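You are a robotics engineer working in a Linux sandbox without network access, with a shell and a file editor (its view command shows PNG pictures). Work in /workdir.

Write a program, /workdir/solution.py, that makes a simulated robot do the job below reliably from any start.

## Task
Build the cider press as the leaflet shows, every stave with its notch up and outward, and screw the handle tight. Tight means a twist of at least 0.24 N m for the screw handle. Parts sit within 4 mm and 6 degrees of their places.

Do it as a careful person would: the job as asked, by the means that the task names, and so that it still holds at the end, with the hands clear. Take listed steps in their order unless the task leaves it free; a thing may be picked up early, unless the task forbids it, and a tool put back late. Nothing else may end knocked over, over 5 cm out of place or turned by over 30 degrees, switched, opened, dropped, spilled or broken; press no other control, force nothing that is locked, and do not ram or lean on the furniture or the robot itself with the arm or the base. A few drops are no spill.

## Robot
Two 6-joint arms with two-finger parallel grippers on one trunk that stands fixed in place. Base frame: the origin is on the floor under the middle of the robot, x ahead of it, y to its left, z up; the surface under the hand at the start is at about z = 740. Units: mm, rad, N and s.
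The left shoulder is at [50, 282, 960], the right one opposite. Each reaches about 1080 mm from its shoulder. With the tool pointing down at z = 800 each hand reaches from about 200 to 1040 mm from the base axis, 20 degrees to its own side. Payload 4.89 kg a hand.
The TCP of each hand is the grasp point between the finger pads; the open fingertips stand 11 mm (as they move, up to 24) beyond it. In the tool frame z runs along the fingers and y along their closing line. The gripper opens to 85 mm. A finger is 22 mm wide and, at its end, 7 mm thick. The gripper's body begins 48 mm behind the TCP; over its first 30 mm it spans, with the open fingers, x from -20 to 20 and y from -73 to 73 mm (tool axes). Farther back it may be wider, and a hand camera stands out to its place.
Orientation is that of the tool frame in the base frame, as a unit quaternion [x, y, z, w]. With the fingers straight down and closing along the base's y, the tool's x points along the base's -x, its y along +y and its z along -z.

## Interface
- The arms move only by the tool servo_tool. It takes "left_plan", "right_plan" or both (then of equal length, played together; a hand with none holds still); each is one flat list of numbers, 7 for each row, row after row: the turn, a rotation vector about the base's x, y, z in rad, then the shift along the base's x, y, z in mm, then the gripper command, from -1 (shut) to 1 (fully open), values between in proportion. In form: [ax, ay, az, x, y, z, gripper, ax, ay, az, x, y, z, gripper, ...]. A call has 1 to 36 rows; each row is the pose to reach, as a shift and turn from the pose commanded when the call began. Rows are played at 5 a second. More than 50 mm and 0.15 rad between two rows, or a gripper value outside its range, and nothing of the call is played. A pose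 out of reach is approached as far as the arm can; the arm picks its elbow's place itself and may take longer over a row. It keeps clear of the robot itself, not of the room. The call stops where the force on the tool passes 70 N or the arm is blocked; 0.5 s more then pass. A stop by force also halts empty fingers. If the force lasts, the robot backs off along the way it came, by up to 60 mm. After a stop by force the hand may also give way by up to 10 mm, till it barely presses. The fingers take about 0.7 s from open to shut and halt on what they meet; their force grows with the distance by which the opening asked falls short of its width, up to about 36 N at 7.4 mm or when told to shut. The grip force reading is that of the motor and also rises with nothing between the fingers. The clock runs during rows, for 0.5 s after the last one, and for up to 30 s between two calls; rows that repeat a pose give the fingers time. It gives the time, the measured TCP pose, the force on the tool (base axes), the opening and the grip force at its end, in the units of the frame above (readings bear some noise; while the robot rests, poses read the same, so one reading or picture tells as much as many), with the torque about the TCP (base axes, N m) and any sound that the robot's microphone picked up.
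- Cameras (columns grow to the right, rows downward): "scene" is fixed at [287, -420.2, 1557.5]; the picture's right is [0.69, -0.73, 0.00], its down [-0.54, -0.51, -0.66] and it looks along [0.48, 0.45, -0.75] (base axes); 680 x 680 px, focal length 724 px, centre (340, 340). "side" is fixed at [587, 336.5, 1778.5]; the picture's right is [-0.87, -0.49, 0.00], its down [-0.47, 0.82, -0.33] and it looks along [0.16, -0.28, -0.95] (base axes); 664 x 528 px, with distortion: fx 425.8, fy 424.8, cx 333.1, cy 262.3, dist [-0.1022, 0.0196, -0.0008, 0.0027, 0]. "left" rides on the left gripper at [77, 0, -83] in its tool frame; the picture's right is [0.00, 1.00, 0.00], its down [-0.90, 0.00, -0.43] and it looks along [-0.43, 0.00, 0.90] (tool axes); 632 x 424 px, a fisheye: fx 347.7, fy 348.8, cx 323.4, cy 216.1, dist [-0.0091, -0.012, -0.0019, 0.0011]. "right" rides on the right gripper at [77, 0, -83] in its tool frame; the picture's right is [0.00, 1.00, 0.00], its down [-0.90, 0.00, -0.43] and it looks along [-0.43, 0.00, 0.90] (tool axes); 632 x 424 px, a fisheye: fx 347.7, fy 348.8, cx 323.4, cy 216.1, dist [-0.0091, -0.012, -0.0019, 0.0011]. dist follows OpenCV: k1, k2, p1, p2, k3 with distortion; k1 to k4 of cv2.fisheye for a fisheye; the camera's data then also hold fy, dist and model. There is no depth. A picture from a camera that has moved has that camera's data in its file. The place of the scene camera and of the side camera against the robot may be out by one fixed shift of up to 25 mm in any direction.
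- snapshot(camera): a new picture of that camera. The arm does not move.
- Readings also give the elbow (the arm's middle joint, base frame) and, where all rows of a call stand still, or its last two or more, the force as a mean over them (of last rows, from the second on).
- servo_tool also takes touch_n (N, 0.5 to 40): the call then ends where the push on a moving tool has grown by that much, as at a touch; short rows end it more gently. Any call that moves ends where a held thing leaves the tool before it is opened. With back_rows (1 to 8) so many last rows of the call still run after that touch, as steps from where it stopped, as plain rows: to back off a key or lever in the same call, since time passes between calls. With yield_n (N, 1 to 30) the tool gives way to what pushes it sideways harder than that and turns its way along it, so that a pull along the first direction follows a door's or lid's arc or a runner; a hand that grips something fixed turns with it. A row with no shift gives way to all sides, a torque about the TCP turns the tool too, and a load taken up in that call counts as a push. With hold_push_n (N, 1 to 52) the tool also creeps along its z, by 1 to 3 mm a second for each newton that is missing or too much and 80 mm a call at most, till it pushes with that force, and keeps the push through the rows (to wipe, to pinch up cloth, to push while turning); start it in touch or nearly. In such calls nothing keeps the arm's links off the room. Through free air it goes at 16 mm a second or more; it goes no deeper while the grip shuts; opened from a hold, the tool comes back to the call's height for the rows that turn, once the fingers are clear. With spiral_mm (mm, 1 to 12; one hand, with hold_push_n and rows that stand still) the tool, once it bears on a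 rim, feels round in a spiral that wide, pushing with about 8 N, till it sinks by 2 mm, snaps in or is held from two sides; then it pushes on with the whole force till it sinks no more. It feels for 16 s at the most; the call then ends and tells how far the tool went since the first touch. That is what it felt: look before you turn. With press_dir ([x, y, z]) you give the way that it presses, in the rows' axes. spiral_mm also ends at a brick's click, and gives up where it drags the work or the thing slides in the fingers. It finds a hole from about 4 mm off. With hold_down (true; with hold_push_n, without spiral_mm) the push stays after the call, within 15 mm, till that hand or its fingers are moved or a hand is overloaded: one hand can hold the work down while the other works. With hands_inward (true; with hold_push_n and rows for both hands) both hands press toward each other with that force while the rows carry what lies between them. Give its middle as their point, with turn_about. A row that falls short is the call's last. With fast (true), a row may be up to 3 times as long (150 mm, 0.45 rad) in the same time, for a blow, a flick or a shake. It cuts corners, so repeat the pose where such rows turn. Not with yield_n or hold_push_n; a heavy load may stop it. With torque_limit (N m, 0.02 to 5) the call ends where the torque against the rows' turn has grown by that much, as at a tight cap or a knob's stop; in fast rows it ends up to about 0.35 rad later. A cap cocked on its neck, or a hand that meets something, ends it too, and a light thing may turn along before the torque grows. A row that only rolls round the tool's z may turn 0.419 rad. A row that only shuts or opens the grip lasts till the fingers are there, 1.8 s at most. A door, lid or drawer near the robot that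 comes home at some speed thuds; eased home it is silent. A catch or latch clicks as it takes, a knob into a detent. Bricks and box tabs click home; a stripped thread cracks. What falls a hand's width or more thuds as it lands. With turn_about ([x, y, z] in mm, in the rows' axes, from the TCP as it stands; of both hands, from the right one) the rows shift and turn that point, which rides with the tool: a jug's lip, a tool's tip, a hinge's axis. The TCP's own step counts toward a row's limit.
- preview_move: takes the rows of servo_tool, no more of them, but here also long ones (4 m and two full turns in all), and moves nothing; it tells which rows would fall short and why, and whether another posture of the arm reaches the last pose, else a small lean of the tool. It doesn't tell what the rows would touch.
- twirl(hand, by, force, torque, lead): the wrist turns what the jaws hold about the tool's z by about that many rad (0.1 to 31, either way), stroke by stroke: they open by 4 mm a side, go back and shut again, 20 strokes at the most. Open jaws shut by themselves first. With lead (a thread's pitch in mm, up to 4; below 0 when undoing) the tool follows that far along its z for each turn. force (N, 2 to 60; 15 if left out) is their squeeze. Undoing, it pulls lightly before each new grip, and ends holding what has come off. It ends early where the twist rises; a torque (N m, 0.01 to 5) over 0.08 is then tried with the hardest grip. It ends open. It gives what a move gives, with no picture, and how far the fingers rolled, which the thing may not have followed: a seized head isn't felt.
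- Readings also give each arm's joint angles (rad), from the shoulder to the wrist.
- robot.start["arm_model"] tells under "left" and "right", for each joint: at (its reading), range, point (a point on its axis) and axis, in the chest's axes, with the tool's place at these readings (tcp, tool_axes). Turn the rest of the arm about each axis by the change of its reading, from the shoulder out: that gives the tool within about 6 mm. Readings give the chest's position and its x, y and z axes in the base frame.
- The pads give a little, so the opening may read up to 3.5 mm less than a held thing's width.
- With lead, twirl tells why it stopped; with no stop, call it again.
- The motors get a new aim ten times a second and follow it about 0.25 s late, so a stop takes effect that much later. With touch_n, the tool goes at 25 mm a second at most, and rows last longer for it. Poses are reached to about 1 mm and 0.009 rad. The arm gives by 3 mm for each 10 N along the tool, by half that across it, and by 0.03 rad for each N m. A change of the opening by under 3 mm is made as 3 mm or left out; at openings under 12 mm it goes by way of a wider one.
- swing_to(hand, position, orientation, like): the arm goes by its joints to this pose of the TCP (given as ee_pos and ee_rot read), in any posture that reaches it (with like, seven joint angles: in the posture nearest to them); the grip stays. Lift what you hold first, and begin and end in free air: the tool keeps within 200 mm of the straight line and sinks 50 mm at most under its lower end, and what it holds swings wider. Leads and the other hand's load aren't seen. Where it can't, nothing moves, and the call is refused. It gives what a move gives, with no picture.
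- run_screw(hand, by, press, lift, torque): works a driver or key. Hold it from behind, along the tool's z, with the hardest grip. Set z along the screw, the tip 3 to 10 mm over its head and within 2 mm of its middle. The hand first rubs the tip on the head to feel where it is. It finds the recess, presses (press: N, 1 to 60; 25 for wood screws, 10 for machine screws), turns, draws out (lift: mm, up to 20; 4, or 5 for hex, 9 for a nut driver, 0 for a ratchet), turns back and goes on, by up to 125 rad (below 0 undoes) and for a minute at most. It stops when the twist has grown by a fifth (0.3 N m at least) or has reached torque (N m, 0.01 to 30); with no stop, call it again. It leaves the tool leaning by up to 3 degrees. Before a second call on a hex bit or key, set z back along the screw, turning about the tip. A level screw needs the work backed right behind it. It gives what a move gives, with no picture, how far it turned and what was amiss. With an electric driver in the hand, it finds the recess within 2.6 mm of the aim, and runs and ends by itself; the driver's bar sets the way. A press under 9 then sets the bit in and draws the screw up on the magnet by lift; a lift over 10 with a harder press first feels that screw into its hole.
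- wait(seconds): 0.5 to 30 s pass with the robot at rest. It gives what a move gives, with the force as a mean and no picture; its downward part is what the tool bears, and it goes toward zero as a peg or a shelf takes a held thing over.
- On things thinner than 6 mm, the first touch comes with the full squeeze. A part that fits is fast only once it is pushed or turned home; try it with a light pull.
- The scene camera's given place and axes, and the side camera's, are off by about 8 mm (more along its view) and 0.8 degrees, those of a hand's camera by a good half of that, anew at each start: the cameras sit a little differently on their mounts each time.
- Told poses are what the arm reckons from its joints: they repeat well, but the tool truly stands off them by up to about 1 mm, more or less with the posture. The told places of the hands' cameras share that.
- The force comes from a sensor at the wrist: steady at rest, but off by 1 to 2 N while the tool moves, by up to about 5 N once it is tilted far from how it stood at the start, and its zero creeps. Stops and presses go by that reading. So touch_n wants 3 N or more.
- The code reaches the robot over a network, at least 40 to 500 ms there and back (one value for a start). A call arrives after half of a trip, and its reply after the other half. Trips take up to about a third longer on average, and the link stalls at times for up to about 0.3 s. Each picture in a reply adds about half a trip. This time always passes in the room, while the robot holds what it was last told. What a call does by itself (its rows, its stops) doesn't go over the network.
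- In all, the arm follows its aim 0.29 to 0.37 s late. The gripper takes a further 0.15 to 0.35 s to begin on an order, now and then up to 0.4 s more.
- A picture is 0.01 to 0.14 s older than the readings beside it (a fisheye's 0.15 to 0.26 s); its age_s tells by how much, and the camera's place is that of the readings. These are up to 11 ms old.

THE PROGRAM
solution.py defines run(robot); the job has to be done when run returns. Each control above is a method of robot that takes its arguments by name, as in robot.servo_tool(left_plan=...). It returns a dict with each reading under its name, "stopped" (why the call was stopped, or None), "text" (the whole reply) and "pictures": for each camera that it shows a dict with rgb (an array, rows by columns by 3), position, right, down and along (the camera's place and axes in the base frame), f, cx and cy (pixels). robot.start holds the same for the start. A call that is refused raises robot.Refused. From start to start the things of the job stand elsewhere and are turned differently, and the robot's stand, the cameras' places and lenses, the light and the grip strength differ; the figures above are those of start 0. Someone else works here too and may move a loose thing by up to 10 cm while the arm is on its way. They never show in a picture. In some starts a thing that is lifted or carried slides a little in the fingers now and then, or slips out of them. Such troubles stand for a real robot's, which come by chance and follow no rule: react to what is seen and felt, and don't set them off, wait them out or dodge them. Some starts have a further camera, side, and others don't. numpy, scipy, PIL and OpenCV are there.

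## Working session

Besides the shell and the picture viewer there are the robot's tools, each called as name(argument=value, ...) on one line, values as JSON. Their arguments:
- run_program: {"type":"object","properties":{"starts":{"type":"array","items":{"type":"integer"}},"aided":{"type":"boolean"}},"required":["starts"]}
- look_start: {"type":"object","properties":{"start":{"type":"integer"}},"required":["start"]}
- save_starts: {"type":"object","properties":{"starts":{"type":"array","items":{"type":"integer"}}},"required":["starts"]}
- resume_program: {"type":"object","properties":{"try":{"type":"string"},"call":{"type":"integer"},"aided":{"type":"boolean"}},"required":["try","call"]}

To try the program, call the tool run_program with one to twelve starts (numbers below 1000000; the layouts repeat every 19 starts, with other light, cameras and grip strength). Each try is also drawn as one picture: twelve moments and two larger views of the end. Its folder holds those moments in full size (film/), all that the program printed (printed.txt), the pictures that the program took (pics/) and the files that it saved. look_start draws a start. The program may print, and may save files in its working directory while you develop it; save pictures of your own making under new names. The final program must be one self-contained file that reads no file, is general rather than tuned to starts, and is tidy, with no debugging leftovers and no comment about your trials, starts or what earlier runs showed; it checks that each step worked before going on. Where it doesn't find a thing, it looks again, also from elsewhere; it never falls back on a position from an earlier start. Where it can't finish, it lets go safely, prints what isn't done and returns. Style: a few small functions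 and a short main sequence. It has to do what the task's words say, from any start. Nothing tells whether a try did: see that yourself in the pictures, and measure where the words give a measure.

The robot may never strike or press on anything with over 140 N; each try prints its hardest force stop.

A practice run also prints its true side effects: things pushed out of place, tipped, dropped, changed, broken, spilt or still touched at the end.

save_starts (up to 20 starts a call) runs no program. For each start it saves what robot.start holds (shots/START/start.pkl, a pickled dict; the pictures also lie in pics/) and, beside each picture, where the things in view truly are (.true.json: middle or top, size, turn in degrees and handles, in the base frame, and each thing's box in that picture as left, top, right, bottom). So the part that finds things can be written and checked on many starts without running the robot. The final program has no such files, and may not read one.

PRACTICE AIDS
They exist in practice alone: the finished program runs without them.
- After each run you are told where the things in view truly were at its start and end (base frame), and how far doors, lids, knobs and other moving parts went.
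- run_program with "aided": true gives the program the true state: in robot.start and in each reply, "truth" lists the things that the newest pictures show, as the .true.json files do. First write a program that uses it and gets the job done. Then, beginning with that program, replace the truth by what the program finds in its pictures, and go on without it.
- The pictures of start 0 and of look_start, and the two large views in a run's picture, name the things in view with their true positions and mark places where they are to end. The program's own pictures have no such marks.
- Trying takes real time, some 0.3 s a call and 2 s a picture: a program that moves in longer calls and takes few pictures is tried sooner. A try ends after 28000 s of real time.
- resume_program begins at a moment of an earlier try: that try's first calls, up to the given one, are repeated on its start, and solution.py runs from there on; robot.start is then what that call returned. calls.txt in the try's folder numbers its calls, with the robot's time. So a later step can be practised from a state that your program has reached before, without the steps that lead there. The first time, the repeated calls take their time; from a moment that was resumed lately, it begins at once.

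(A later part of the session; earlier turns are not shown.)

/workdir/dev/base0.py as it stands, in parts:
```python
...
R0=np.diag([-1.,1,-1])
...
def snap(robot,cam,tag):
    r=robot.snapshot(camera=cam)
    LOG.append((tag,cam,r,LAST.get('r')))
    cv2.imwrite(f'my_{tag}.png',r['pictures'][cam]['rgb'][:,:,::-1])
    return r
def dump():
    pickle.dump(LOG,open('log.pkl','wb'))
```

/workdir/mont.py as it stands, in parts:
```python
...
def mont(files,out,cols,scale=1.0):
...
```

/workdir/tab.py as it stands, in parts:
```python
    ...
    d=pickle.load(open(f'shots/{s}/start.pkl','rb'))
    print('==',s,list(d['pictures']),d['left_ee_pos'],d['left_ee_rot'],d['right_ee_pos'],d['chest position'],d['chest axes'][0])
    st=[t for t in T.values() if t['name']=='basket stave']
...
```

View /workdir/v/a.png

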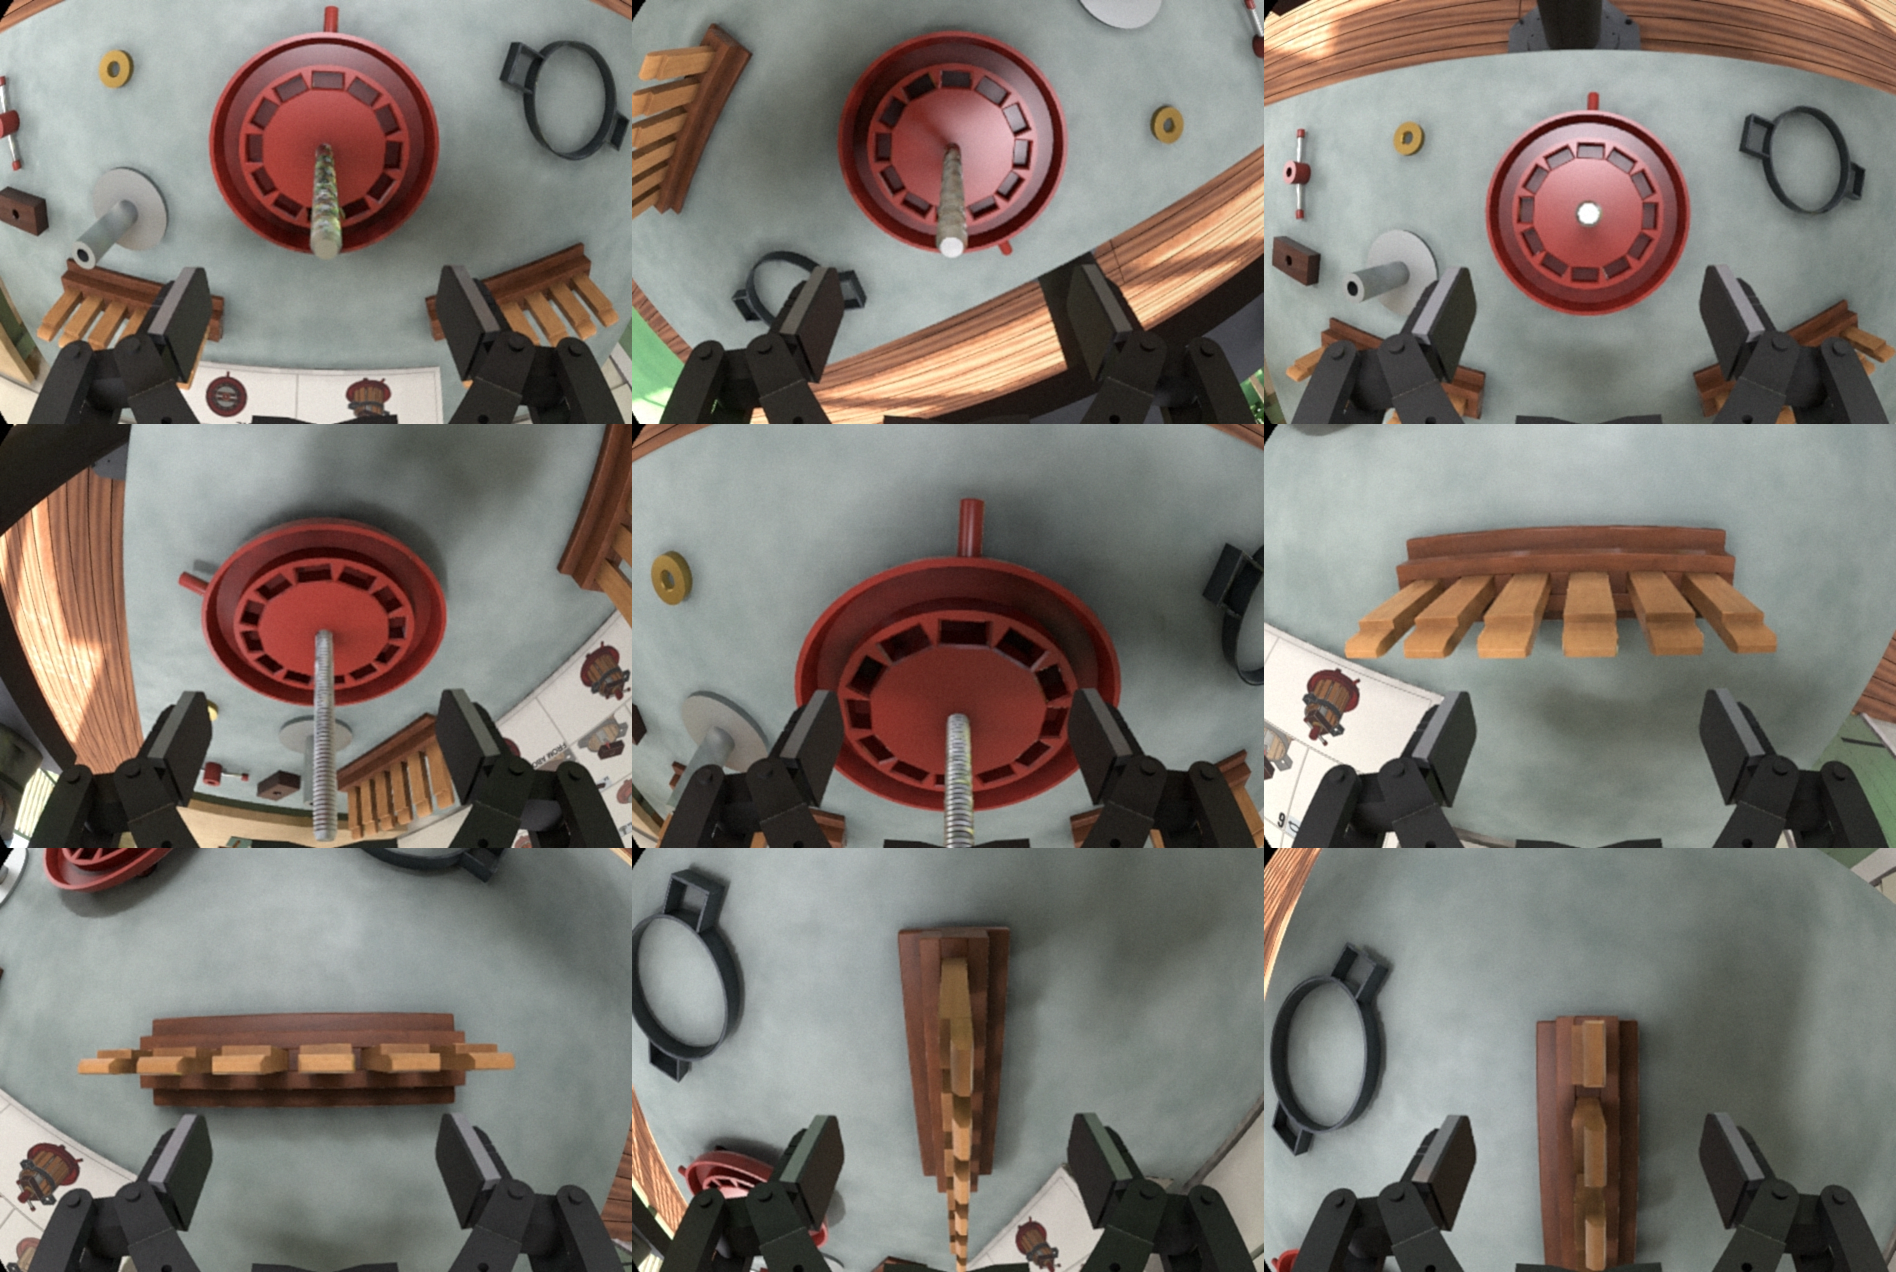

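View /workdir/v/b.png

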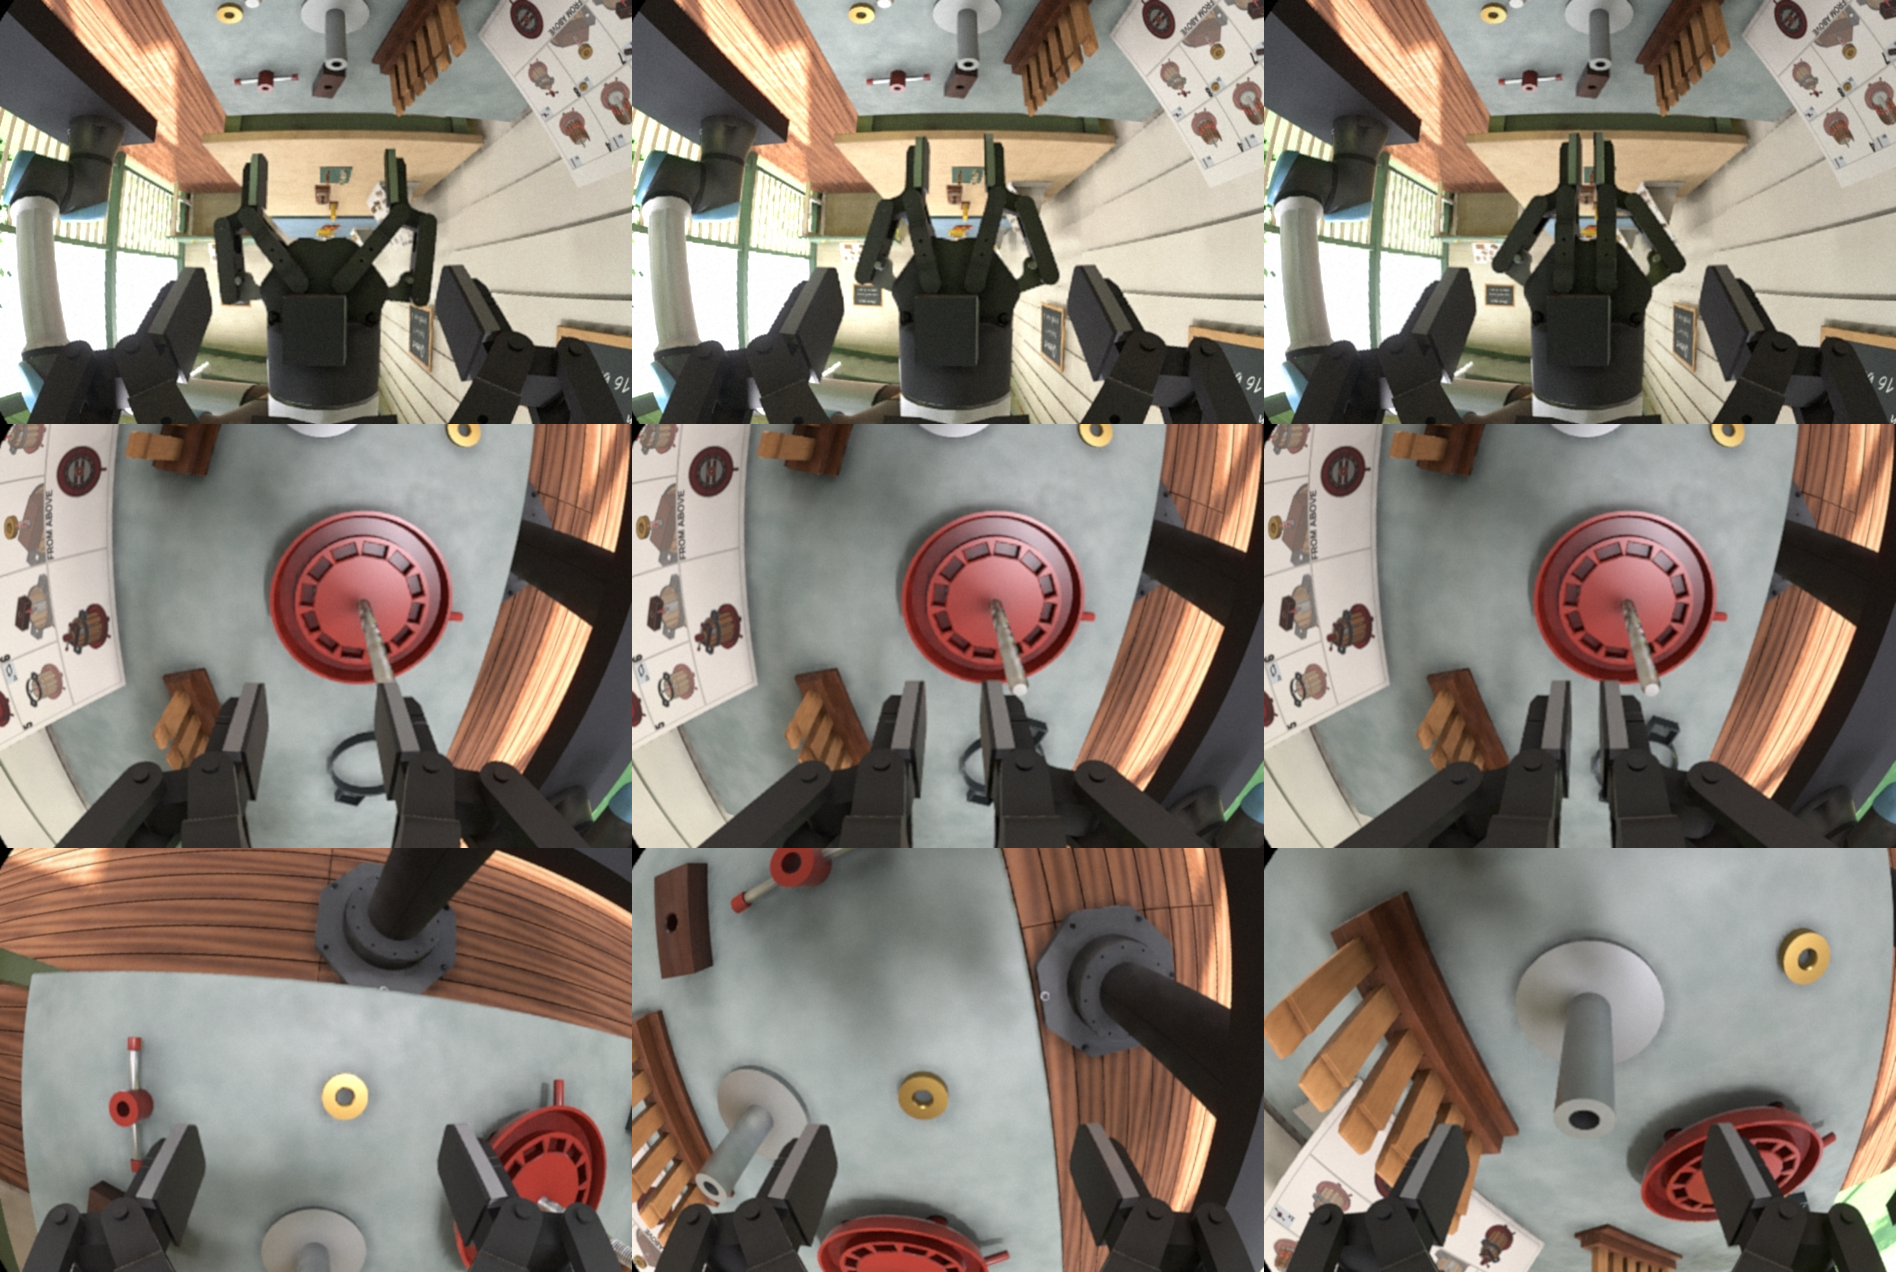

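```bash
cd /workdir; cat > dev/vt.py <<'E'
import numpy as np, cv2, pickle
from scipy.spatial.transform import Rotation as Rot
from scipy.optimize import least_squares
def rv(v): return cv2.Rodrigues(np.array(v,float))[0]
def rz(a): return rv([0,0,a])
class View:
    def __init__(s,pic,mount=np.zeros(6)):
        s.pic=pic
        U,_,Vt=np.linalg.svd(np.column_stack([pic['right'],pic['down'],pic['along']])); s.R0=U@Vt; s.p0=np.array(pic['position'],float)
        s.f=np.array([pic['f'],pic['fy']]); s.c=np.array([pic['cx'],pic['cy']]); s.k=np.array(pic['dist'])
        s.rgb=pic['rgb']; s.img=cv2.GaussianBlur(pic['rgb'].astype(np.float32),(0,0),0.7)
        s.set(mount)
    def set(s,m):
        s.R=s.R0@rv(m[3:]); s.p=s.p0+s.R0@m[:3]
    def project(s,P):
        Q=(P-s.p)@s.R; r=np.hypot(Q[...,0],Q[...,1])+1e-9; t=np.arctan2(r,Q[...,2]); t2=t*t;k=s.k
        return s.c+s.f*Q[...,:2]*(t*(1+t2*(k[0]+t2*(k[1]+t2*(k[2]+t2*k[3]))))/r)[...,None]
    def ray(s,uv):
        q=(np.array(uv,float)-s.c)/s.f; d=np.linalg.norm(q,axis=-1)+1e-12; t=d.copy();k=s.k
        for _ in range(8):
            t2=t*t; t=d/(1+t2*(k[0]+t2*(k[1]+t2*(k[2]+t2*k[3]))))
        return np.concatenate([q*(np.sin(t)/d)[...,None],np.cos(t)[...,None]],-1)@s.R.T
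    def plane(s,o,ex,ey,ur,vr,res):
        u=np.arange(ur[0],ur[1],res);v=np.arange(vr[0],vr[1],res)
        P=np.array(o)+u[None,:,None]*np.array(ex)+v[:,None,None]*np.array(ey)
        uv=s.project(P).astype(np.float32)
        return cv2.remap(s.rgb,uv[...,0],uv[...,1],cv2.INTER_CUBIC)
def gridded(im,ur,vr,res,step=10):
    im=np.ascontiguousarray(im[:,:,::-1]); ov=im.copy()
    for u in range(int(np.ceil(ur[0]/step))*step,int(ur[1]),step):
        x=int(round((u-ur[0])/res)); cv2.line(ov,(x,0),(x,im.shape[0]),(255,255,0),1); cv2.putText(im,str(u),(x+1,10),0,.33,(0,0,0),1);cv2.putText(ov,str(u),(x+1,10),0,.33,(0,0,0),1)
    for v in range(int(np.ceil(vr[0]/step))*step,int(vr[1]),step):
        y=int(round((v-vr[0])/res)); cv2.line(ov,(0,y),(im.shape[1],y),(255,255,0),1); cv2.putText(im,str(v),(0,y-1),0,.33,(0,0,0),1);cv2.putText(ov,str(v),(0,y-1),0,.33,(0,0,0),1)
    return cv2.addWeighted(im,.7,ov,.3,0)
def circle(r,z,n=None,c=(0,0)):
    n=n or max(16,int(r*1.5)); a=np.arange(n)*2*np.pi/n
    return np.c_[c[0]+r*np.cos(a),c[1]+r*np.sin(a),np.full(n,z)],np.c_[-np.sin(a),np.cos(a),np.zeros(n)]
def line(a,b,n,m=0.15):
    a,b=np.array(a,float),np.array(b,float); t=np.linspace(m,1-m,n)[:,None]
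    return a+(b-a)*t,np.tile((b-a)/np.linalg.norm(b-a),(n,1))
def join(L): return np.vstack([l[0] for l in L]),np.vstack([l[1] for l in L])
def place(E,R,p): return E[0]@R.T+p,E[1]@R.T
def measure(V,P,T,w):
    uv=V.project(P); t=V.project(P+T*.1)-uv; t/=np.linalg.norm(t,axis=1)[:,None]+1e-12; n=np.c_[t[:,1],-t[:,0]]
    s=np.arange(-w-1,w+1.01,.5); prof=0
    for o in (-1.,0,1.):
        m=(uv[:,None]+n[:,None]*s[None,:,None]+o*t[:,None]).astype(np.float32)
        prof=prof+cv2.remap(V.img,m[...,0],m[...,1],cv2.INTER_LINEAR,borderMode=cv2.BORDER_REPLICATE)/3
    g=np.linalg.norm(prof[:,2:]-prof[:,:-2],axis=2); s=s[1:-1]
    pk=(g[:,1:-1]>=g[:,:-2])&(g[:,1:-1]>g[:,2:])
    sc=np.where(pk,g[:,1:-1],0)*np.exp(-.5*(s[1:-1]/(.7*w))**2)
    j=sc.argmax(1)+1;i=np.arange(len(P));a,b,c=g[i,j-1],g[i,j],g[i,j+1]
    d=s[j]+.25*(a-c)/np.minimum(a-2*b+c,-1e-6)
    H,W=V.rgb.shape[:2]
    ok=(sc.max(1)>4)&(uv[:,0]>3)&(uv[:,0]<W-4)&(uv[:,1]>3)&(uv[:,1]<H-4)
    return uv+n*np.where(ok,d,0)[:,None],n,ok,b
def draw(V,P,sc=2,col=(0,255,0),im=None):
    if im is None: im=cv2.resize(V.rgb[:,:,::-1],None,fx=sc,fy=sc,interpolation=cv2.INTER_CUBIC)
    for u in V.project(P):
        x,y=np.round((u+.5)*sc-.5).astype(int)
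        if 0<=x<im.shape[1]-1 and 0<=y<im.shape[0]-1: im[y:y+2,x:x+2]=col
    return im
def load(f):
    return {t[0]:t[2]['pictures'][t[1]] for t in pickle.load(open(f,'rb'))}
E
cat > dev/fit1.py <<'E'
import sys; sys.path[:0]=['dev','.']
from vt import *; from mont import mont
D=load('runs/004_start8/log.pkl')
names=['x','y','yaw','zrim','rout','rin','zb','rb','s0','s1','sw']
g0=np.array([550.5,39.3,np.radians(-93),777,101,97,777,73,52.5,66.5,13.])
def model(g):
    x,y,yaw,zrim,rout,rin,zb,rb,s0,s1,sw=g
    L=[circle(rout,zrim,100),circle(rin,zrim,100),circle(rb,zb,80)]
    S=join([line([s0,-sw,zb],[s0,sw,zb],5),line([s1,-sw,zb],[s1,sw,zb],5),line([s0,sw,zb],[s1,sw,zb],3,.25),line([s0,-sw,zb],[s1,-sw,zb],3,.25)])
    L+=[place(S,rz(k*np.pi/6),0) for k in range(12)]
    return place(join(L),rz(yaw),[x,y,0])
tags=['roll0','roll1','roll2','roll4','roll5','hi','top','tilt1','tilt2','tilt3','near']
VS={h:[View(D[h+t]) for t in tags] for h in 'lr'}
x=np.r_[g0,np.zeros(12)]
def setm(x):
    for i,h in enumerate('lr'):
        for V in VS[h]: V.set(x[11+6*i:17+6*i])
for it,w in enumerate([10,10,8,6,5,4,3,3,2,2,2]):
    setm(x);P,T=model(x[:11])
    M=[(V,)+measure(V,P,T,w) for h in 'lr' for V in VS[h]]
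    def res(x):
        setm(x);P,T=model(x[:11]);r=[]
        for V,q,n,ok,b in M:
            if it<3: ok=ok&(np.arange(len(ok))<100)
            r.append(((V.project(P)-q)*n).sum(1)[ok])
        return np.concatenate(r+[(x[:11]-g0)*np.r_[0,0,1,np.ones(8)]*(30 if it<4 else .1),x[11:]/np.tile([4,4,4,.01,.01,.01],2)])
    x=least_squares(res,x,loss='cauchy',f_scale=w/4,x_scale='jac').x
    r=res(x);print(w,np.median(abs(r)).round(3),x.round(3))
print(dict(zip(names,x.round(2))))
pickle.dump(x,open('dev/fit1.pkl','wb'))
setm(x);P,T=model(x[:11])
mont([draw(VS['l'][k],P,3)[:1000,400:1500] for k in (0,10)]+[draw(VS['r'][k],P,3)[:1000,400:1500] for k in (8,10)],'v/a.png',2,.85)
# per view residual offsets
for h in 'lr':
  for t,V in zip(tags,VS[h]):
    q,n,ok,b=measure(V,P,T,2)
    f=lambda d:((V.project(P+[d[0],d[1],d[2]])-q)*n).sum(1)[ok]
    print(h,t,least_squares(f,np.zeros(3),loss='cauchy',f_scale=.5).x.round(2))
E
python3 dev/fit1.py
```

```text
10 1.068 [ 5.50953e+02  4.01730e+01 -1.41000e+00  7.79255e+02  1.01007e+02
  9.70000e+01  7.77000e+02  7.30000e+01  5.25000e+01  6.65000e+01
  1.30000e+01 -9.97000e-01  6.28800e+00  2.08000e-01  1.70000e-02
  2.00000e-03  1.10000e-02 -5.38500e+00 -1.12400e+00  3.57300e+00
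 -9.00000e-03  2.30000e-02 -2.00000e-03]
10 1.109 [ 5.51256e+02  4.03590e+01 -1.60300e+00  7.78702e+02  1.01009e+02
  9.70000e+01  7.77000e+02  7.30000e+01  5.25000e+01  6.65000e+01
  1.30000e+01  4.60000e-02  6.03400e+00 -7.31000e-01  1.70000e-02
 -1.00000e-03  1.00000e-02 -5.60700e+00 -8.43000e-01  4.98300e+00
 -9.00000e-03  2.60000e-02 -9.00000e-03]
8 1.012 [ 5.51460e+02  4.02160e+01 -1.42500e+00  7.77810e+02  1.01003e+02
  9.70000e+01  7.77000e+02  7.30000e+01  5.25000e+01  6.65000e+01
  1.30000e+01 -8.41000e-01  5.04000e+00  2.70000e-02  1.40000e-02
  2.00000e-03  1.10000e-02 -6.70700e+00  6.83000e-01  5.29700e+00
 -4.00000e-03  2.90000e-02 -1.00000e-02]
6 1.259 [ 5.51227e+02  4.01030e+01 -1.45800e+00  7.79799e+02  9.92450e+01
  9.72760e+01  7.77013e+02  7.29870e+01  5.28620e+01  6.71260e+01
  1.15890e+01  3.58000e-01  3.87800e+00 -4.63000e-01  8.00000e-03
 -2.00000e-03  1.10000e-02 -4.14200e+00  1.23300e+00  4.88200e+00
 -4.00000e-03  2.20000e-02 -1.10000e-02]
5 1.134 [ 5.51140e+02  4.01320e+01 -1.47700e+00  7.80976e+02  9.84830e+01
  9.73830e+01  7.76892e+02  7.33890e+01  5.31320e+01  6.74810e+01
  1.09610e+01  3.00000e-01  3.39400e+00 -1.32300e+00  6.00000e-03
 -1.00000e-03  9.00000e-03 -2.27600e+00  2.32000e-01  4.20100e+00
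 -8.00000e-03  1.60000e-02 -8.00000e-03]
4 0.982 [ 5.51183e+02  4.02500e+01 -1.48200e+00  7.81799e+02  9.80280e+01
  9.75660e+01  7.76761e+02  7.39180e+01  5.34320e+01  6.77090e+01
  1.08720e+01  3.90000e-02  1.73500e+00 -2.70900e+00  1.00000e-03
  0.00000e+00  7.00000e-03 -1.28900e+00 -5.71000e-01  3.70700e+00
 -1.20000e-02  1.30000e-02 -8.00000e-03]
3 0.899 [ 5.51234e+02  4.03480e+01 -1.48300e+00  7.82081e+02  9.78910e+01
  9.77690e+01  7.76840e+02  7.43180e+01  5.35780e+01  6.76790e+01
  1.08840e+01 -1.66000e-01  9.90000e-01 -3.51000e+00 -2.00000e-03
  1.00000e-03  6.00000e-03 -5.94000e-01 -7.43000e-01  3.52200e+00
 -1.30000e-02  1.10000e-02 -9.00000e-03]
3 0.884 [ 5.51246e+02  4.03980e+01 -1.48600e+00  7.82196e+02  9.78060e+01
  9.77740e+01  7.76981e+02  7.43940e+01  5.35780e+01  6.75990e+01
  1.08880e+01  2.70000e-02  1.08400e+00 -3.68800e+00 -2.00000e-03
  0.00000e+00  7.00000e-03 -1.68000e-01 -6.69000e-01  3.53900e+00
 -1.30000e-02  9.00000e-03 -8.00000e-03]
2 0.769 [ 5.51246e+02  4.04350e+01 -1.48400e+00  7.81963e+02  9.79640e+01
  9.79620e+01  7.76750e+02  7.45330e+01  5.36780e+01  6.74540e+01
  1.08760e+01 -2.77000e-01  7.24000e-01 -3.74900e+00 -2.00000e-03
  1.00000e-03  5.00000e-03  9.40000e-02 -1.15200e+00  3.53400e+00
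 -1.40000e-02  8.00000e-03 -8.00000e-03]
2 0.757 [ 5.51235e+02  4.04580e+01 -1.48500e+00  7.81864e+02  9.80400e+01
  9.80400e+01  7.76659e+02  7.45960e+01  5.37270e+01  6.73480e+01
  1.09080e+01 -3.81000e-01  5.13000e-01 -3.75800e+00 -2.00000e-03
  2.00000e-03  5.00000e-03  2.87000e-01 -1.39100e+00  3.48400e+00
 -1.50000e-02  8.00000e-03 -8.00000e-03]
2 0.755 [ 5.51237e+02  4.04670e+01 -1.48500e+00  7.81811e+02  9.80730e+01
  9.80730e+01  7.76643e+02  7.46180e+01  5.37570e+01  6.72600e+01
  1.09220e+01 -4.26000e-01  4.09000e-01 -3.75100e+00 -3.00000e-03
  2.00000e-03  5.00000e-03  3.54000e-01 -1.46100e+00  3.47200e+00
 -1.50000e-02  7.00000e-03 -7.00000e-03]
{'x': np.float64(551.24), 'y': np.float64(40.47), 'yaw': np.float64(-1.48), 'zrim': np.float64(781.81), 'rout': np.float64(98.07), 'rin': np.float64(98.07), 'zb': np.float64(776.64), 'rb': np.float64(74.62), 's0': np.float64(53.76), 's1': np.float64(67.26), 'sw': np.float64(10.92)}
l roll0 [ 0.24  0.11 -0.12]
l roll1 [0.1  0.27 0.06]
l roll2 [0.23 0.1  0.83]
l roll4 [0.17 0.38 0.33]
l roll5 [0.53 0.38 0.43]
l hi [ 0.08  0.29 -1.56]
l top [0.23 0.04 1.17]
l tilt1 [ 0.51  0.21 -0.43]
l tilt2 [-0.15  0.18 -0.75]
l tilt3 [0.58 0.19 0.08]
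l near [ 0.06  0.11 -0.04]
r roll0 [ 0.07 -0.22 -0.23]
r roll1 [-0.5   0.14 -0.26]
r roll2 [-0.39 -0.17  0.52]
r roll4 [-0.21 -0.11  0.6 ]
r roll5 [ 0.05 -0.32  0.75]
r hi [-0.12 -0.62 -0.95]
r top [ 0.17 -0.12  0.12]
r tilt1 [ 0.68 -0.52 -0.7 ]
r tilt2 [-1.07  0.08  0.17]
r tilt3 [ 0.6  -0.56 -0.03]
r near [-0.07 -0.25 -0.28]
```

View /workdir/v/a.png

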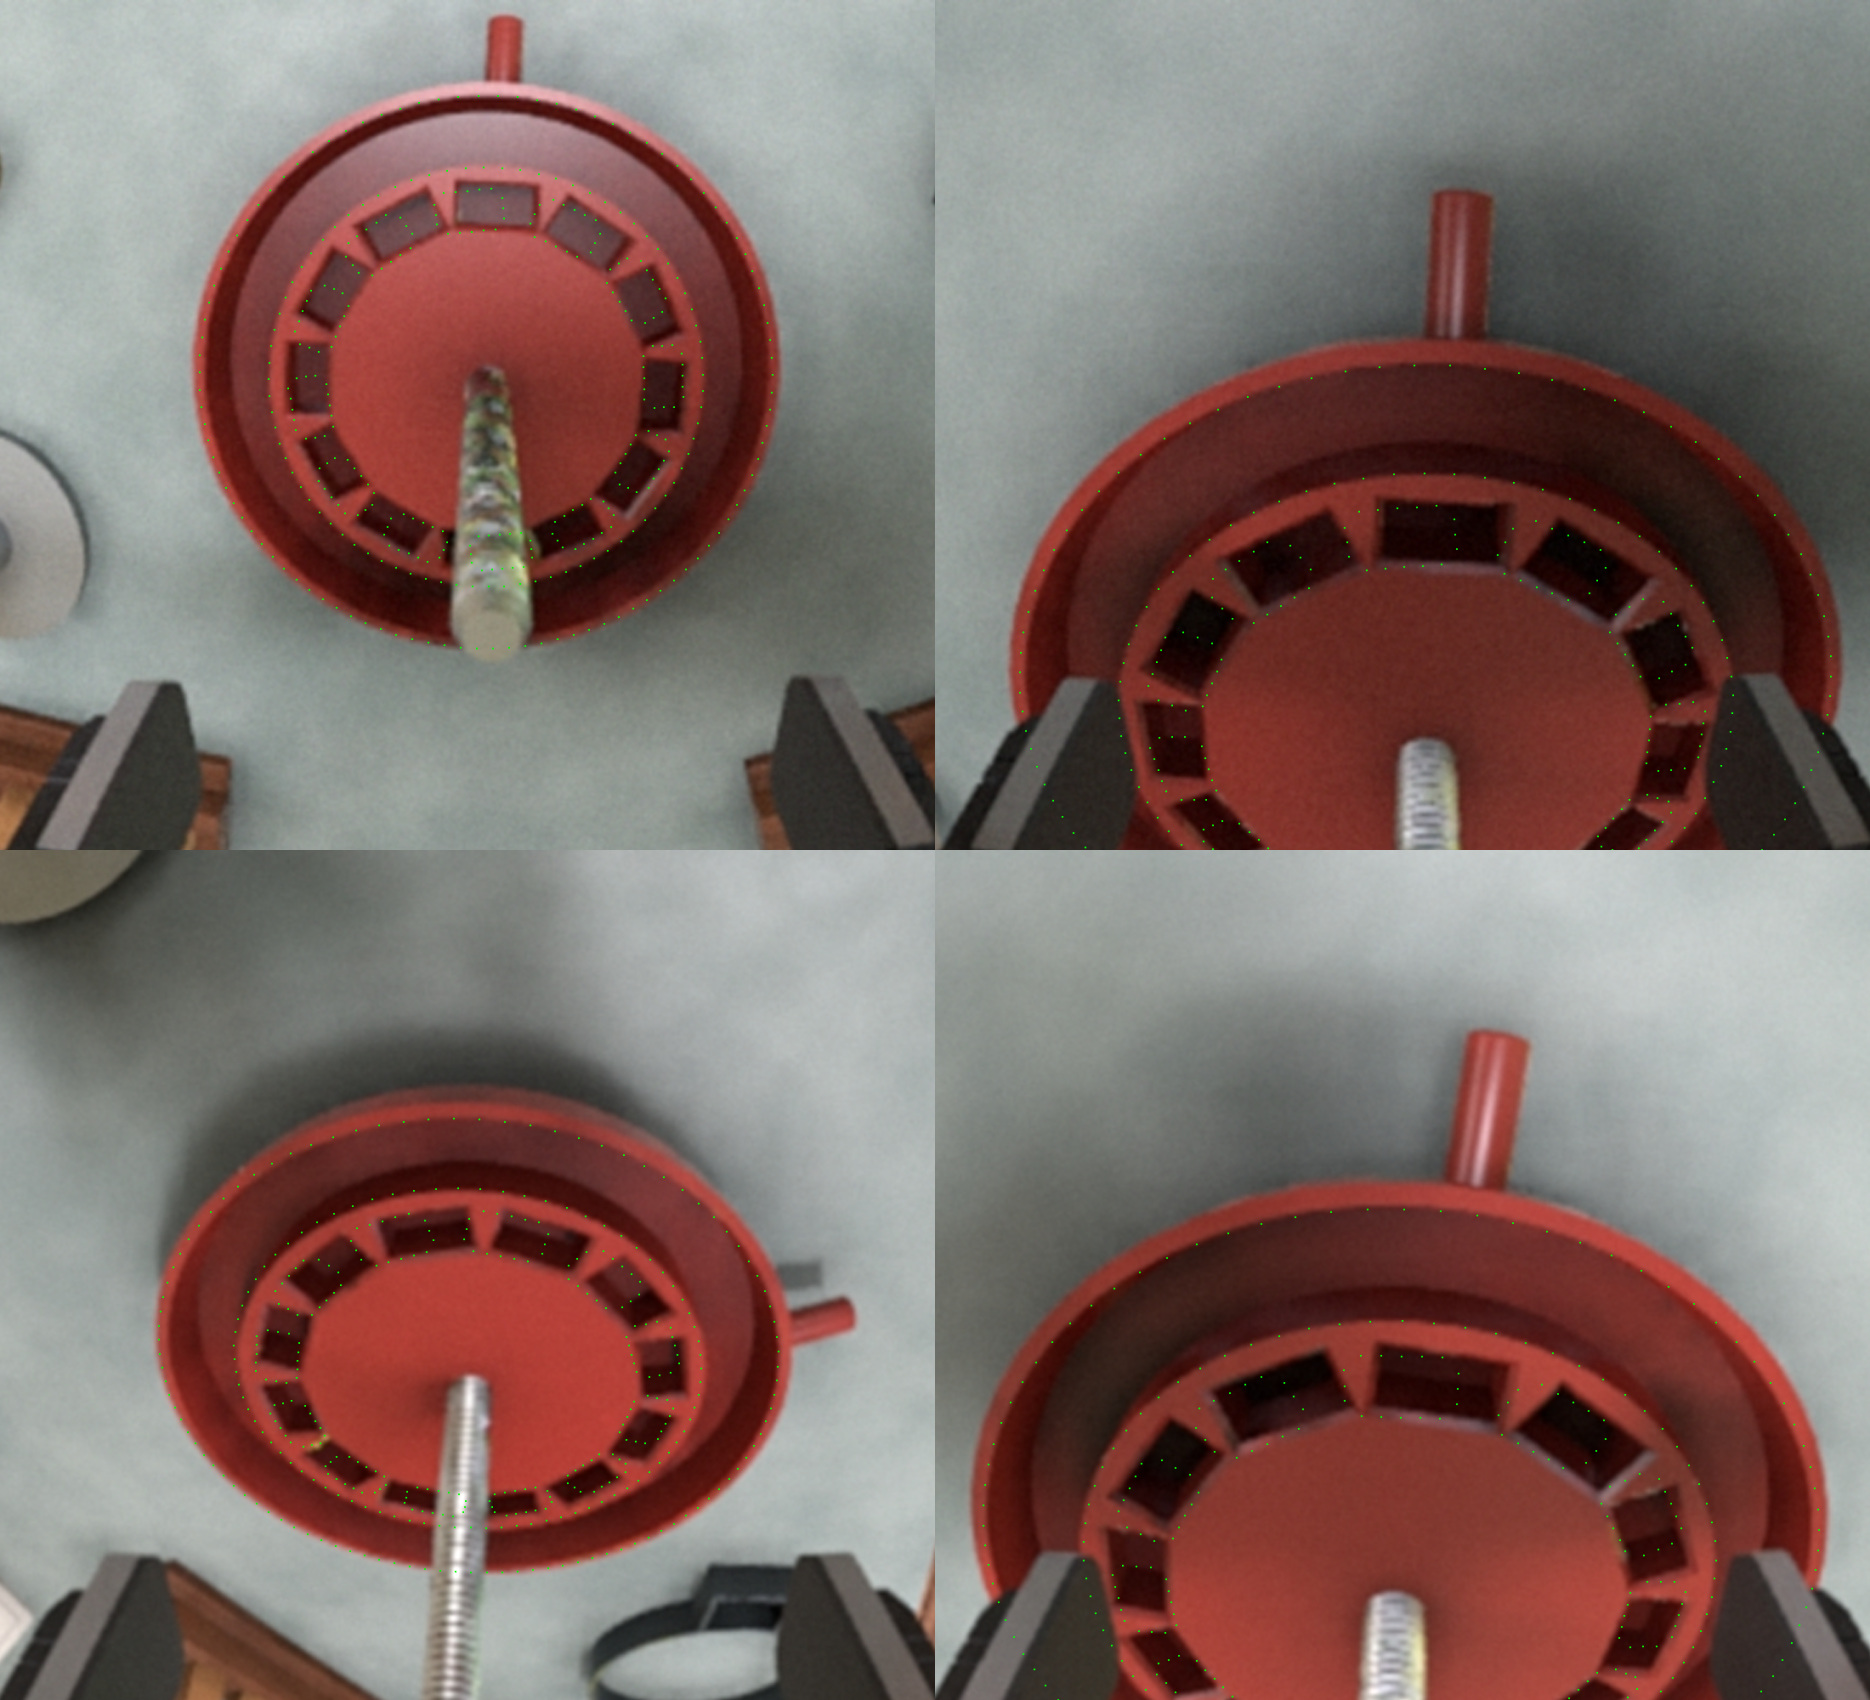

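```bash
cd /workdir; python3 - <<'E'
s=open('dev/vt.py').read()
s=s.replace("def measure(V,P,T,w):","def measure(V,P,T,w,ch=None):")
s=s.replace("g=np.linalg.norm(prof[:,2:]-prof[:,:-2],axis=2); s=s[1:-1]","g=np.linalg.norm(prof[:,2:]-prof[:,:-2],axis=2) if ch is None else (prof[:,2:]-prof[:,:-2])@np.array(ch); s=s[1:-1]")
open('dev/vt.py','w').write(s)
s=open('dev/fit1.py').read()
s=s.replace("L=[circle(rout,zrim,100),circle(rin,zrim,100),circle(rb,zb,80)]","L=[circle(rout,zrim,100),flip(circle(rin,zrim,100)),circle(rb,zb,80)]")
s=s.replace("line([s1,-sw,zb],[s1,sw,zb],5),line([s0,sw,zb],[s1,sw,zb],3,.25),line([s0,-sw,zb],[s1,-sw,zb],3,.25)","line([s1,sw,zb],[s1,-sw,zb],5),line([s0,sw,zb],[s1,sw,zb],3,.25),line([s1,-sw,zb],[s0,-sw,zb],3,.25)")
s=s.replace("def model(g):","np.set_printoptions(suppress=True,linewidth=200)\nCH=[1,-.6,0]\ndef flip(E): return E[0],-E[1]\ndef model(g):")
s=s.replace("g0=np.array([550.5,39.3,np.radians(-93),777,101,97,777,73,52.5,66.5,13.])","g0=np.array([551,40.3,np.radians(-93),782,101,97,777,74.6,53,68.5,13.5])")
s=s.replace("measure(V,P,T,w) for","measure(V,P,T,w,CH if it>2 else [1,-1,0]) for").replace("measure(V,P,T,2)","measure(V,P,T,2,CH)")
s=s.replace("np.r_[0,0,1,np.ones(8)]","np.r_[0,0,1000 if it<4 else 0,np.ones(8)]")
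s=s.replace("r=res(x);print(w,","r=res(x)\n    if it>7: print(w,")
s=s.replace("[:1000,400:1500] for k in (0,10)]+[draw(VS['r'][k],P,3)[:1000,400:1500] for k in (8,10)],'v/a.png',2,.85)","[:900,450:1450] for k in (0,10)],'v/a.png',2,.8)")
open('dev/fit1.py','w').write(s)
E
python3 dev/fit1.py
```

```text
2 0.32 [549.424  38.784  -1.627 781.882 101.049  96.53  779.37   74.177  52.97   67.729  12.877  -1.931   0.443  -5.227  -0.004   0.001   0.005  -0.173  -1.248   2.004  -0.015   0.007   0.002]
2 0.313 [549.418  38.776  -1.627 781.888 101.045  96.527 779.422  74.167  52.954  67.725  12.913  -1.971   0.412  -5.203  -0.004   0.001   0.005  -0.143  -1.25    2.008  -0.015   0.007   0.002]
2 0.31 [549.418  38.776  -1.627 781.882 101.04   96.521 779.434  74.162  52.941  67.721  12.921  -2.034   0.411  -5.183  -0.004   0.001   0.005  -0.135  -1.256   2.032  -0.015   0.007   0.002]
{'x': np.float64(549.42), 'y': np.float64(38.78), 'yaw': np.float64(-1.63), 'zrim': np.float64(781.88), 'rout': np.float64(101.04), 'rin': np.float64(96.52), 'zb': np.float64(779.43), 'rb': np.float64(74.16), 's0': np.float64(52.94), 's1': np.float64(67.72), 'sw': np.float64(12.92)}
l roll0 [0.12 0.15 0.09]
l roll1 [ 3.43 -0.38 -0.27]
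l roll2 [4.29 2.73 0.06]
l roll4 [-0.4   3.03 -0.07]
l roll5 [-0.26  0.35 -0.92]
l hi [ 0.07  0.03 -0.33]
l top [ 0.09 -0.11  1.1 ]
l tilt1 [ 0.45  0.12 -0.67]
l tilt2 [-0.55  2.45 -0.65]
l tilt3 [ 2.56 -0.49 -0.13]
l near [-0.01 -0.01  0.17]
r roll0 [ 0.02 -0.01 -0.09]
r roll1 [ 0.13 -0.09  0.  ]
r roll2 [-0.14 -0.04  0.42]
r roll4 [-0.22 -0.   -0.08]
r roll5 [ 0.05 -0.27  0.27]
r hi [-0.23 -0.02 -0.3 ]
r top [0.01 0.03 0.06]
r tilt1 [ 0.29 -0.04 -0.37]
r tilt2 [ 0.12  0.16 -0.09]
r tilt3 [0.03 0.1  0.24]
r near [-0.11  0.07 -0.03]
```

View /workdir/v/a.png

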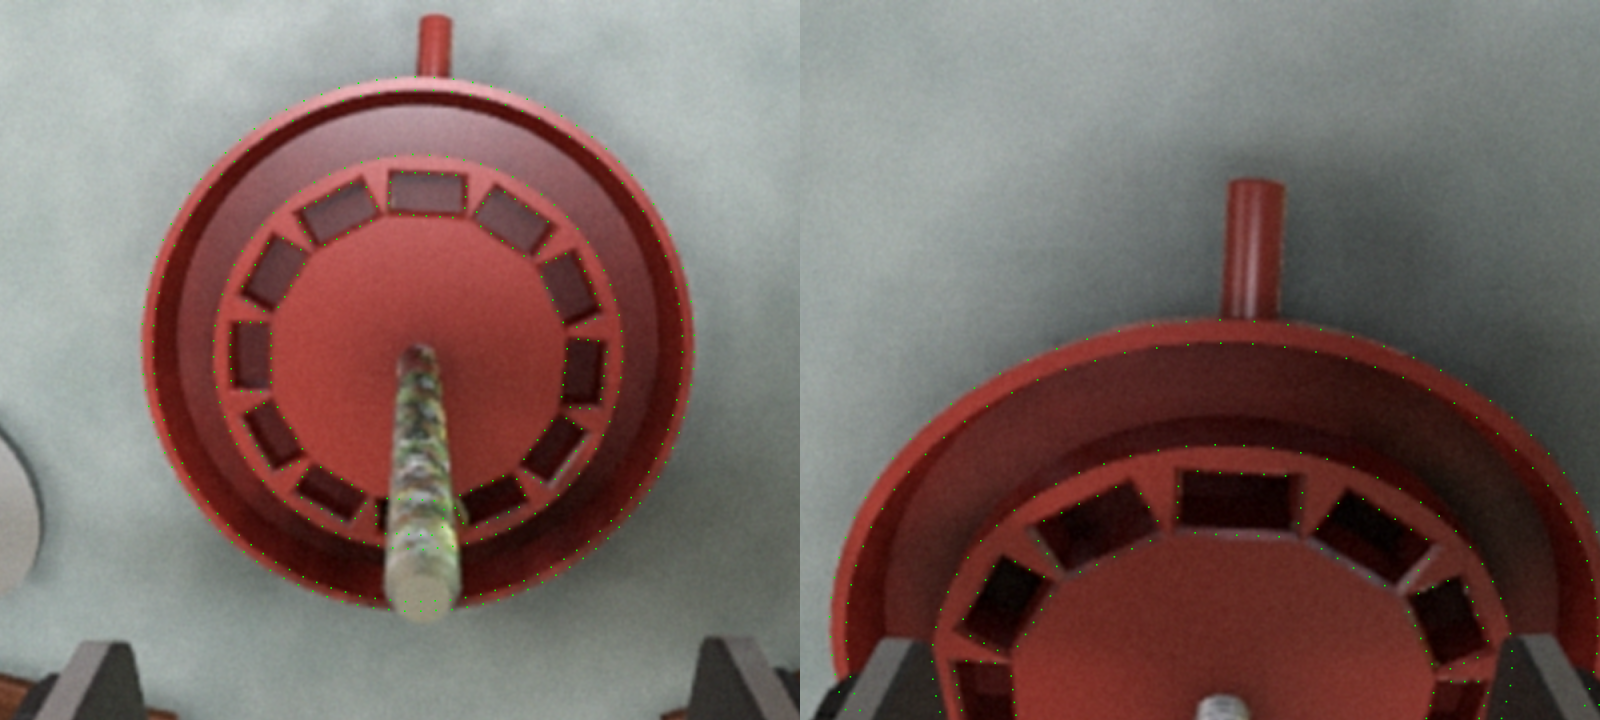

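```bash
cd /workdir; cat > dev/fit2.py <<'E'
import sys; sys.path[:0]=['dev','.']
from vt import *; from mont import mont
np.set_printoptions(suppress=True,linewidth=200)
D=load('runs/004_start8/log.pkl')
CH=[1,-.6,0]
def flip(E): return E[0],-E[1]
g0=np.array([551,40.3,np.radians(-93),782,101,96.5,779.5,74.2,53,67.7,13.])
def model(g):
    x,y,yaw,zrim,rout,rin,zb,rb,s0,s1,sw=g
    L=[circle(rout,zrim,100),flip(circle(rin,zrim,100)),circle(rb,zb,80)]
    S=join([line([s0,-sw,zb],[s0,sw,zb],5),line([s1,sw,zb],[s1,-sw,zb],5),line([s0,sw,zb],[s1,sw,zb],3,.25),line([s1,-sw,zb],[s0,-sw,zb],3,.25)])
    L+=[place(S,rz(k*np.pi/6),0) for k in range(12)]
    return place(join(L),rz(yaw),[x,y,0])
tags=['roll0','roll1','roll2','roll4','roll5','hi','top','tilt1','tilt2','tilt3','near']
out={}
for h in 'lr':
  VS=[View(D[h+t]) for t in tags]
  x=np.r_[g0,np.zeros(6)]
  def setm(x):
    for V in VS: V.set(x[11:])
  for it,w in enumerate([12,10,8,6,6,5,5,4,4,3,3,2,2,2]):
    setm(x);P,T=model(x[:11])
    M=[(V,)+measure(V,P,T,w,CH if it>2 else [1,-1,0]) for V in VS]
    def res(x):
        setm(x);P,T=model(x[:11]);r=[]
        for V,q,n,ok,b in M:
            if it<3: ok=ok&(np.arange(len(ok))<100)
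            r.append(((V.project(P)-q)*n).sum(1)[ok])
        return np.concatenate(r+[(x[:11]-g0)*np.r_[0,0,1000 if it<4 else 0,np.ones(8)]*(30 if it<4 else .1),x[11:]/[4,4,4,.01,.01,.01]])
    x=least_squares(res,x,loss='cauchy',f_scale=w/3,x_scale='jac').x
  print(np.median(abs(res(x))).round(3),x.round(3)); out[h]=x
  setm(x);P,T=model(x[:11])
  for t,V in zip(tags,VS):
    q,n,ok,b=measure(V,P,T,2,CH)
    f=lambda d:((V.project(P+[d[0],d[1],d[2]])-q)*n).sum(1)[ok]
    print(h,t,least_squares(f,np.zeros(3),loss='cauchy',f_scale=.5).x.round(2),end='; ')
  print()
pickle.dump(out,open('dev/fit2.pkl','wb'))
mL,mR=out['l'][11:],out['r'][11:]
def pl(tag,m,o,ex,ey,ur,vr,res,step=10):
    return gridded(View(D[tag],m).plane(o,ex,ey,ur,vr,res),ur,vr,res,step)
a=np.radians(-163); ex=np.array([np.cos(a),np.sin(a),0]); ey=np.array([-np.sin(a),np.cos(a),0]); ez=np.array([0,0,1.])
c=np.array([735,306,0.])
yaw=out['l'][2]; px=rz(yaw)[:,0];py=rz(yaw)[:,1];pc=np.r_[out['l'][:2],0]
ims=[pl('st1',mL,c+6.5*ex,ey,-ez,(-30,30),(-875,-815),.1,5),
 pl('st2',mL,c+862*ez,ey,ex,(-30,30),(-30,30),.1,5),
 pl('st3',mL,np.array([712,379,0])-12*ey,ex,-ez,(-30,30),(-875,-815),.1,5),
 pl('lnear',mL,pc+779.5*ez,px,py,(-30,30),(-90,-30),.1,5),
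 pl('lnear',mL,pc-53*py,px,-ez,(-30,30),(-800,-740),.1,5),
 pl('ltilt1',mL,pc,px,-ez,(-30,30),(-950,-890),.1,5)]
mont(ims,'v/a.png',3)
E
python3 dev/fit2.py
```

```text
0.27 [551.541  40.992  -1.624 782.483 100.911  96.437 779.844  74.088  52.951  67.63   12.807  -0.085   2.816  -4.391  -0.003   0.002   0.004]
l roll0 [ 0.04  0.15 -0.01]; l roll1 [ 0.17 -0.1  -0.22]; l roll2 [-0.02 -0.07  0.21]; l roll4 [ 0.1  -0.23  0.12]; l roll5 [-0.09  0.03  0.07]; l hi [-0.13  0.07 -0.32]; l top [-0.07 -0.01  0.14]; l tilt1 [ 0.17  0.14 -0.17]; l tilt2 [-0.08  0.03 -0.18]; l tilt3 [ 0.05 -0.05  0.22]; l near [-0.    0.04  0.07]; 
0.268 [549.377  38.719  -1.629 781.995 101.028  96.509 779.419  74.199  52.995  67.698  12.85    0.1    -1.12    1.952  -0.015   0.006   0.003]
r roll0 [ 0.06  0.06 -0.08]; r roll1 [ 0.15 -0.04  0.02]; r roll2 [-0.1   0.01  0.46]; r roll4 [-0.18  0.06 -0.07]; r roll5 [ 0.09 -0.21  0.28]; r hi [-0.21  0.01 -0.3 ]; r top [ 0.08 -0.01  0.07]; r tilt1 [ 0.29 -0.02 -0.35]; r tilt2 [ 0.18  0.18 -0.09]; r tilt3 [0.04 0.16 0.26]; r near [-0.06  0.11 -0.05]; 
```

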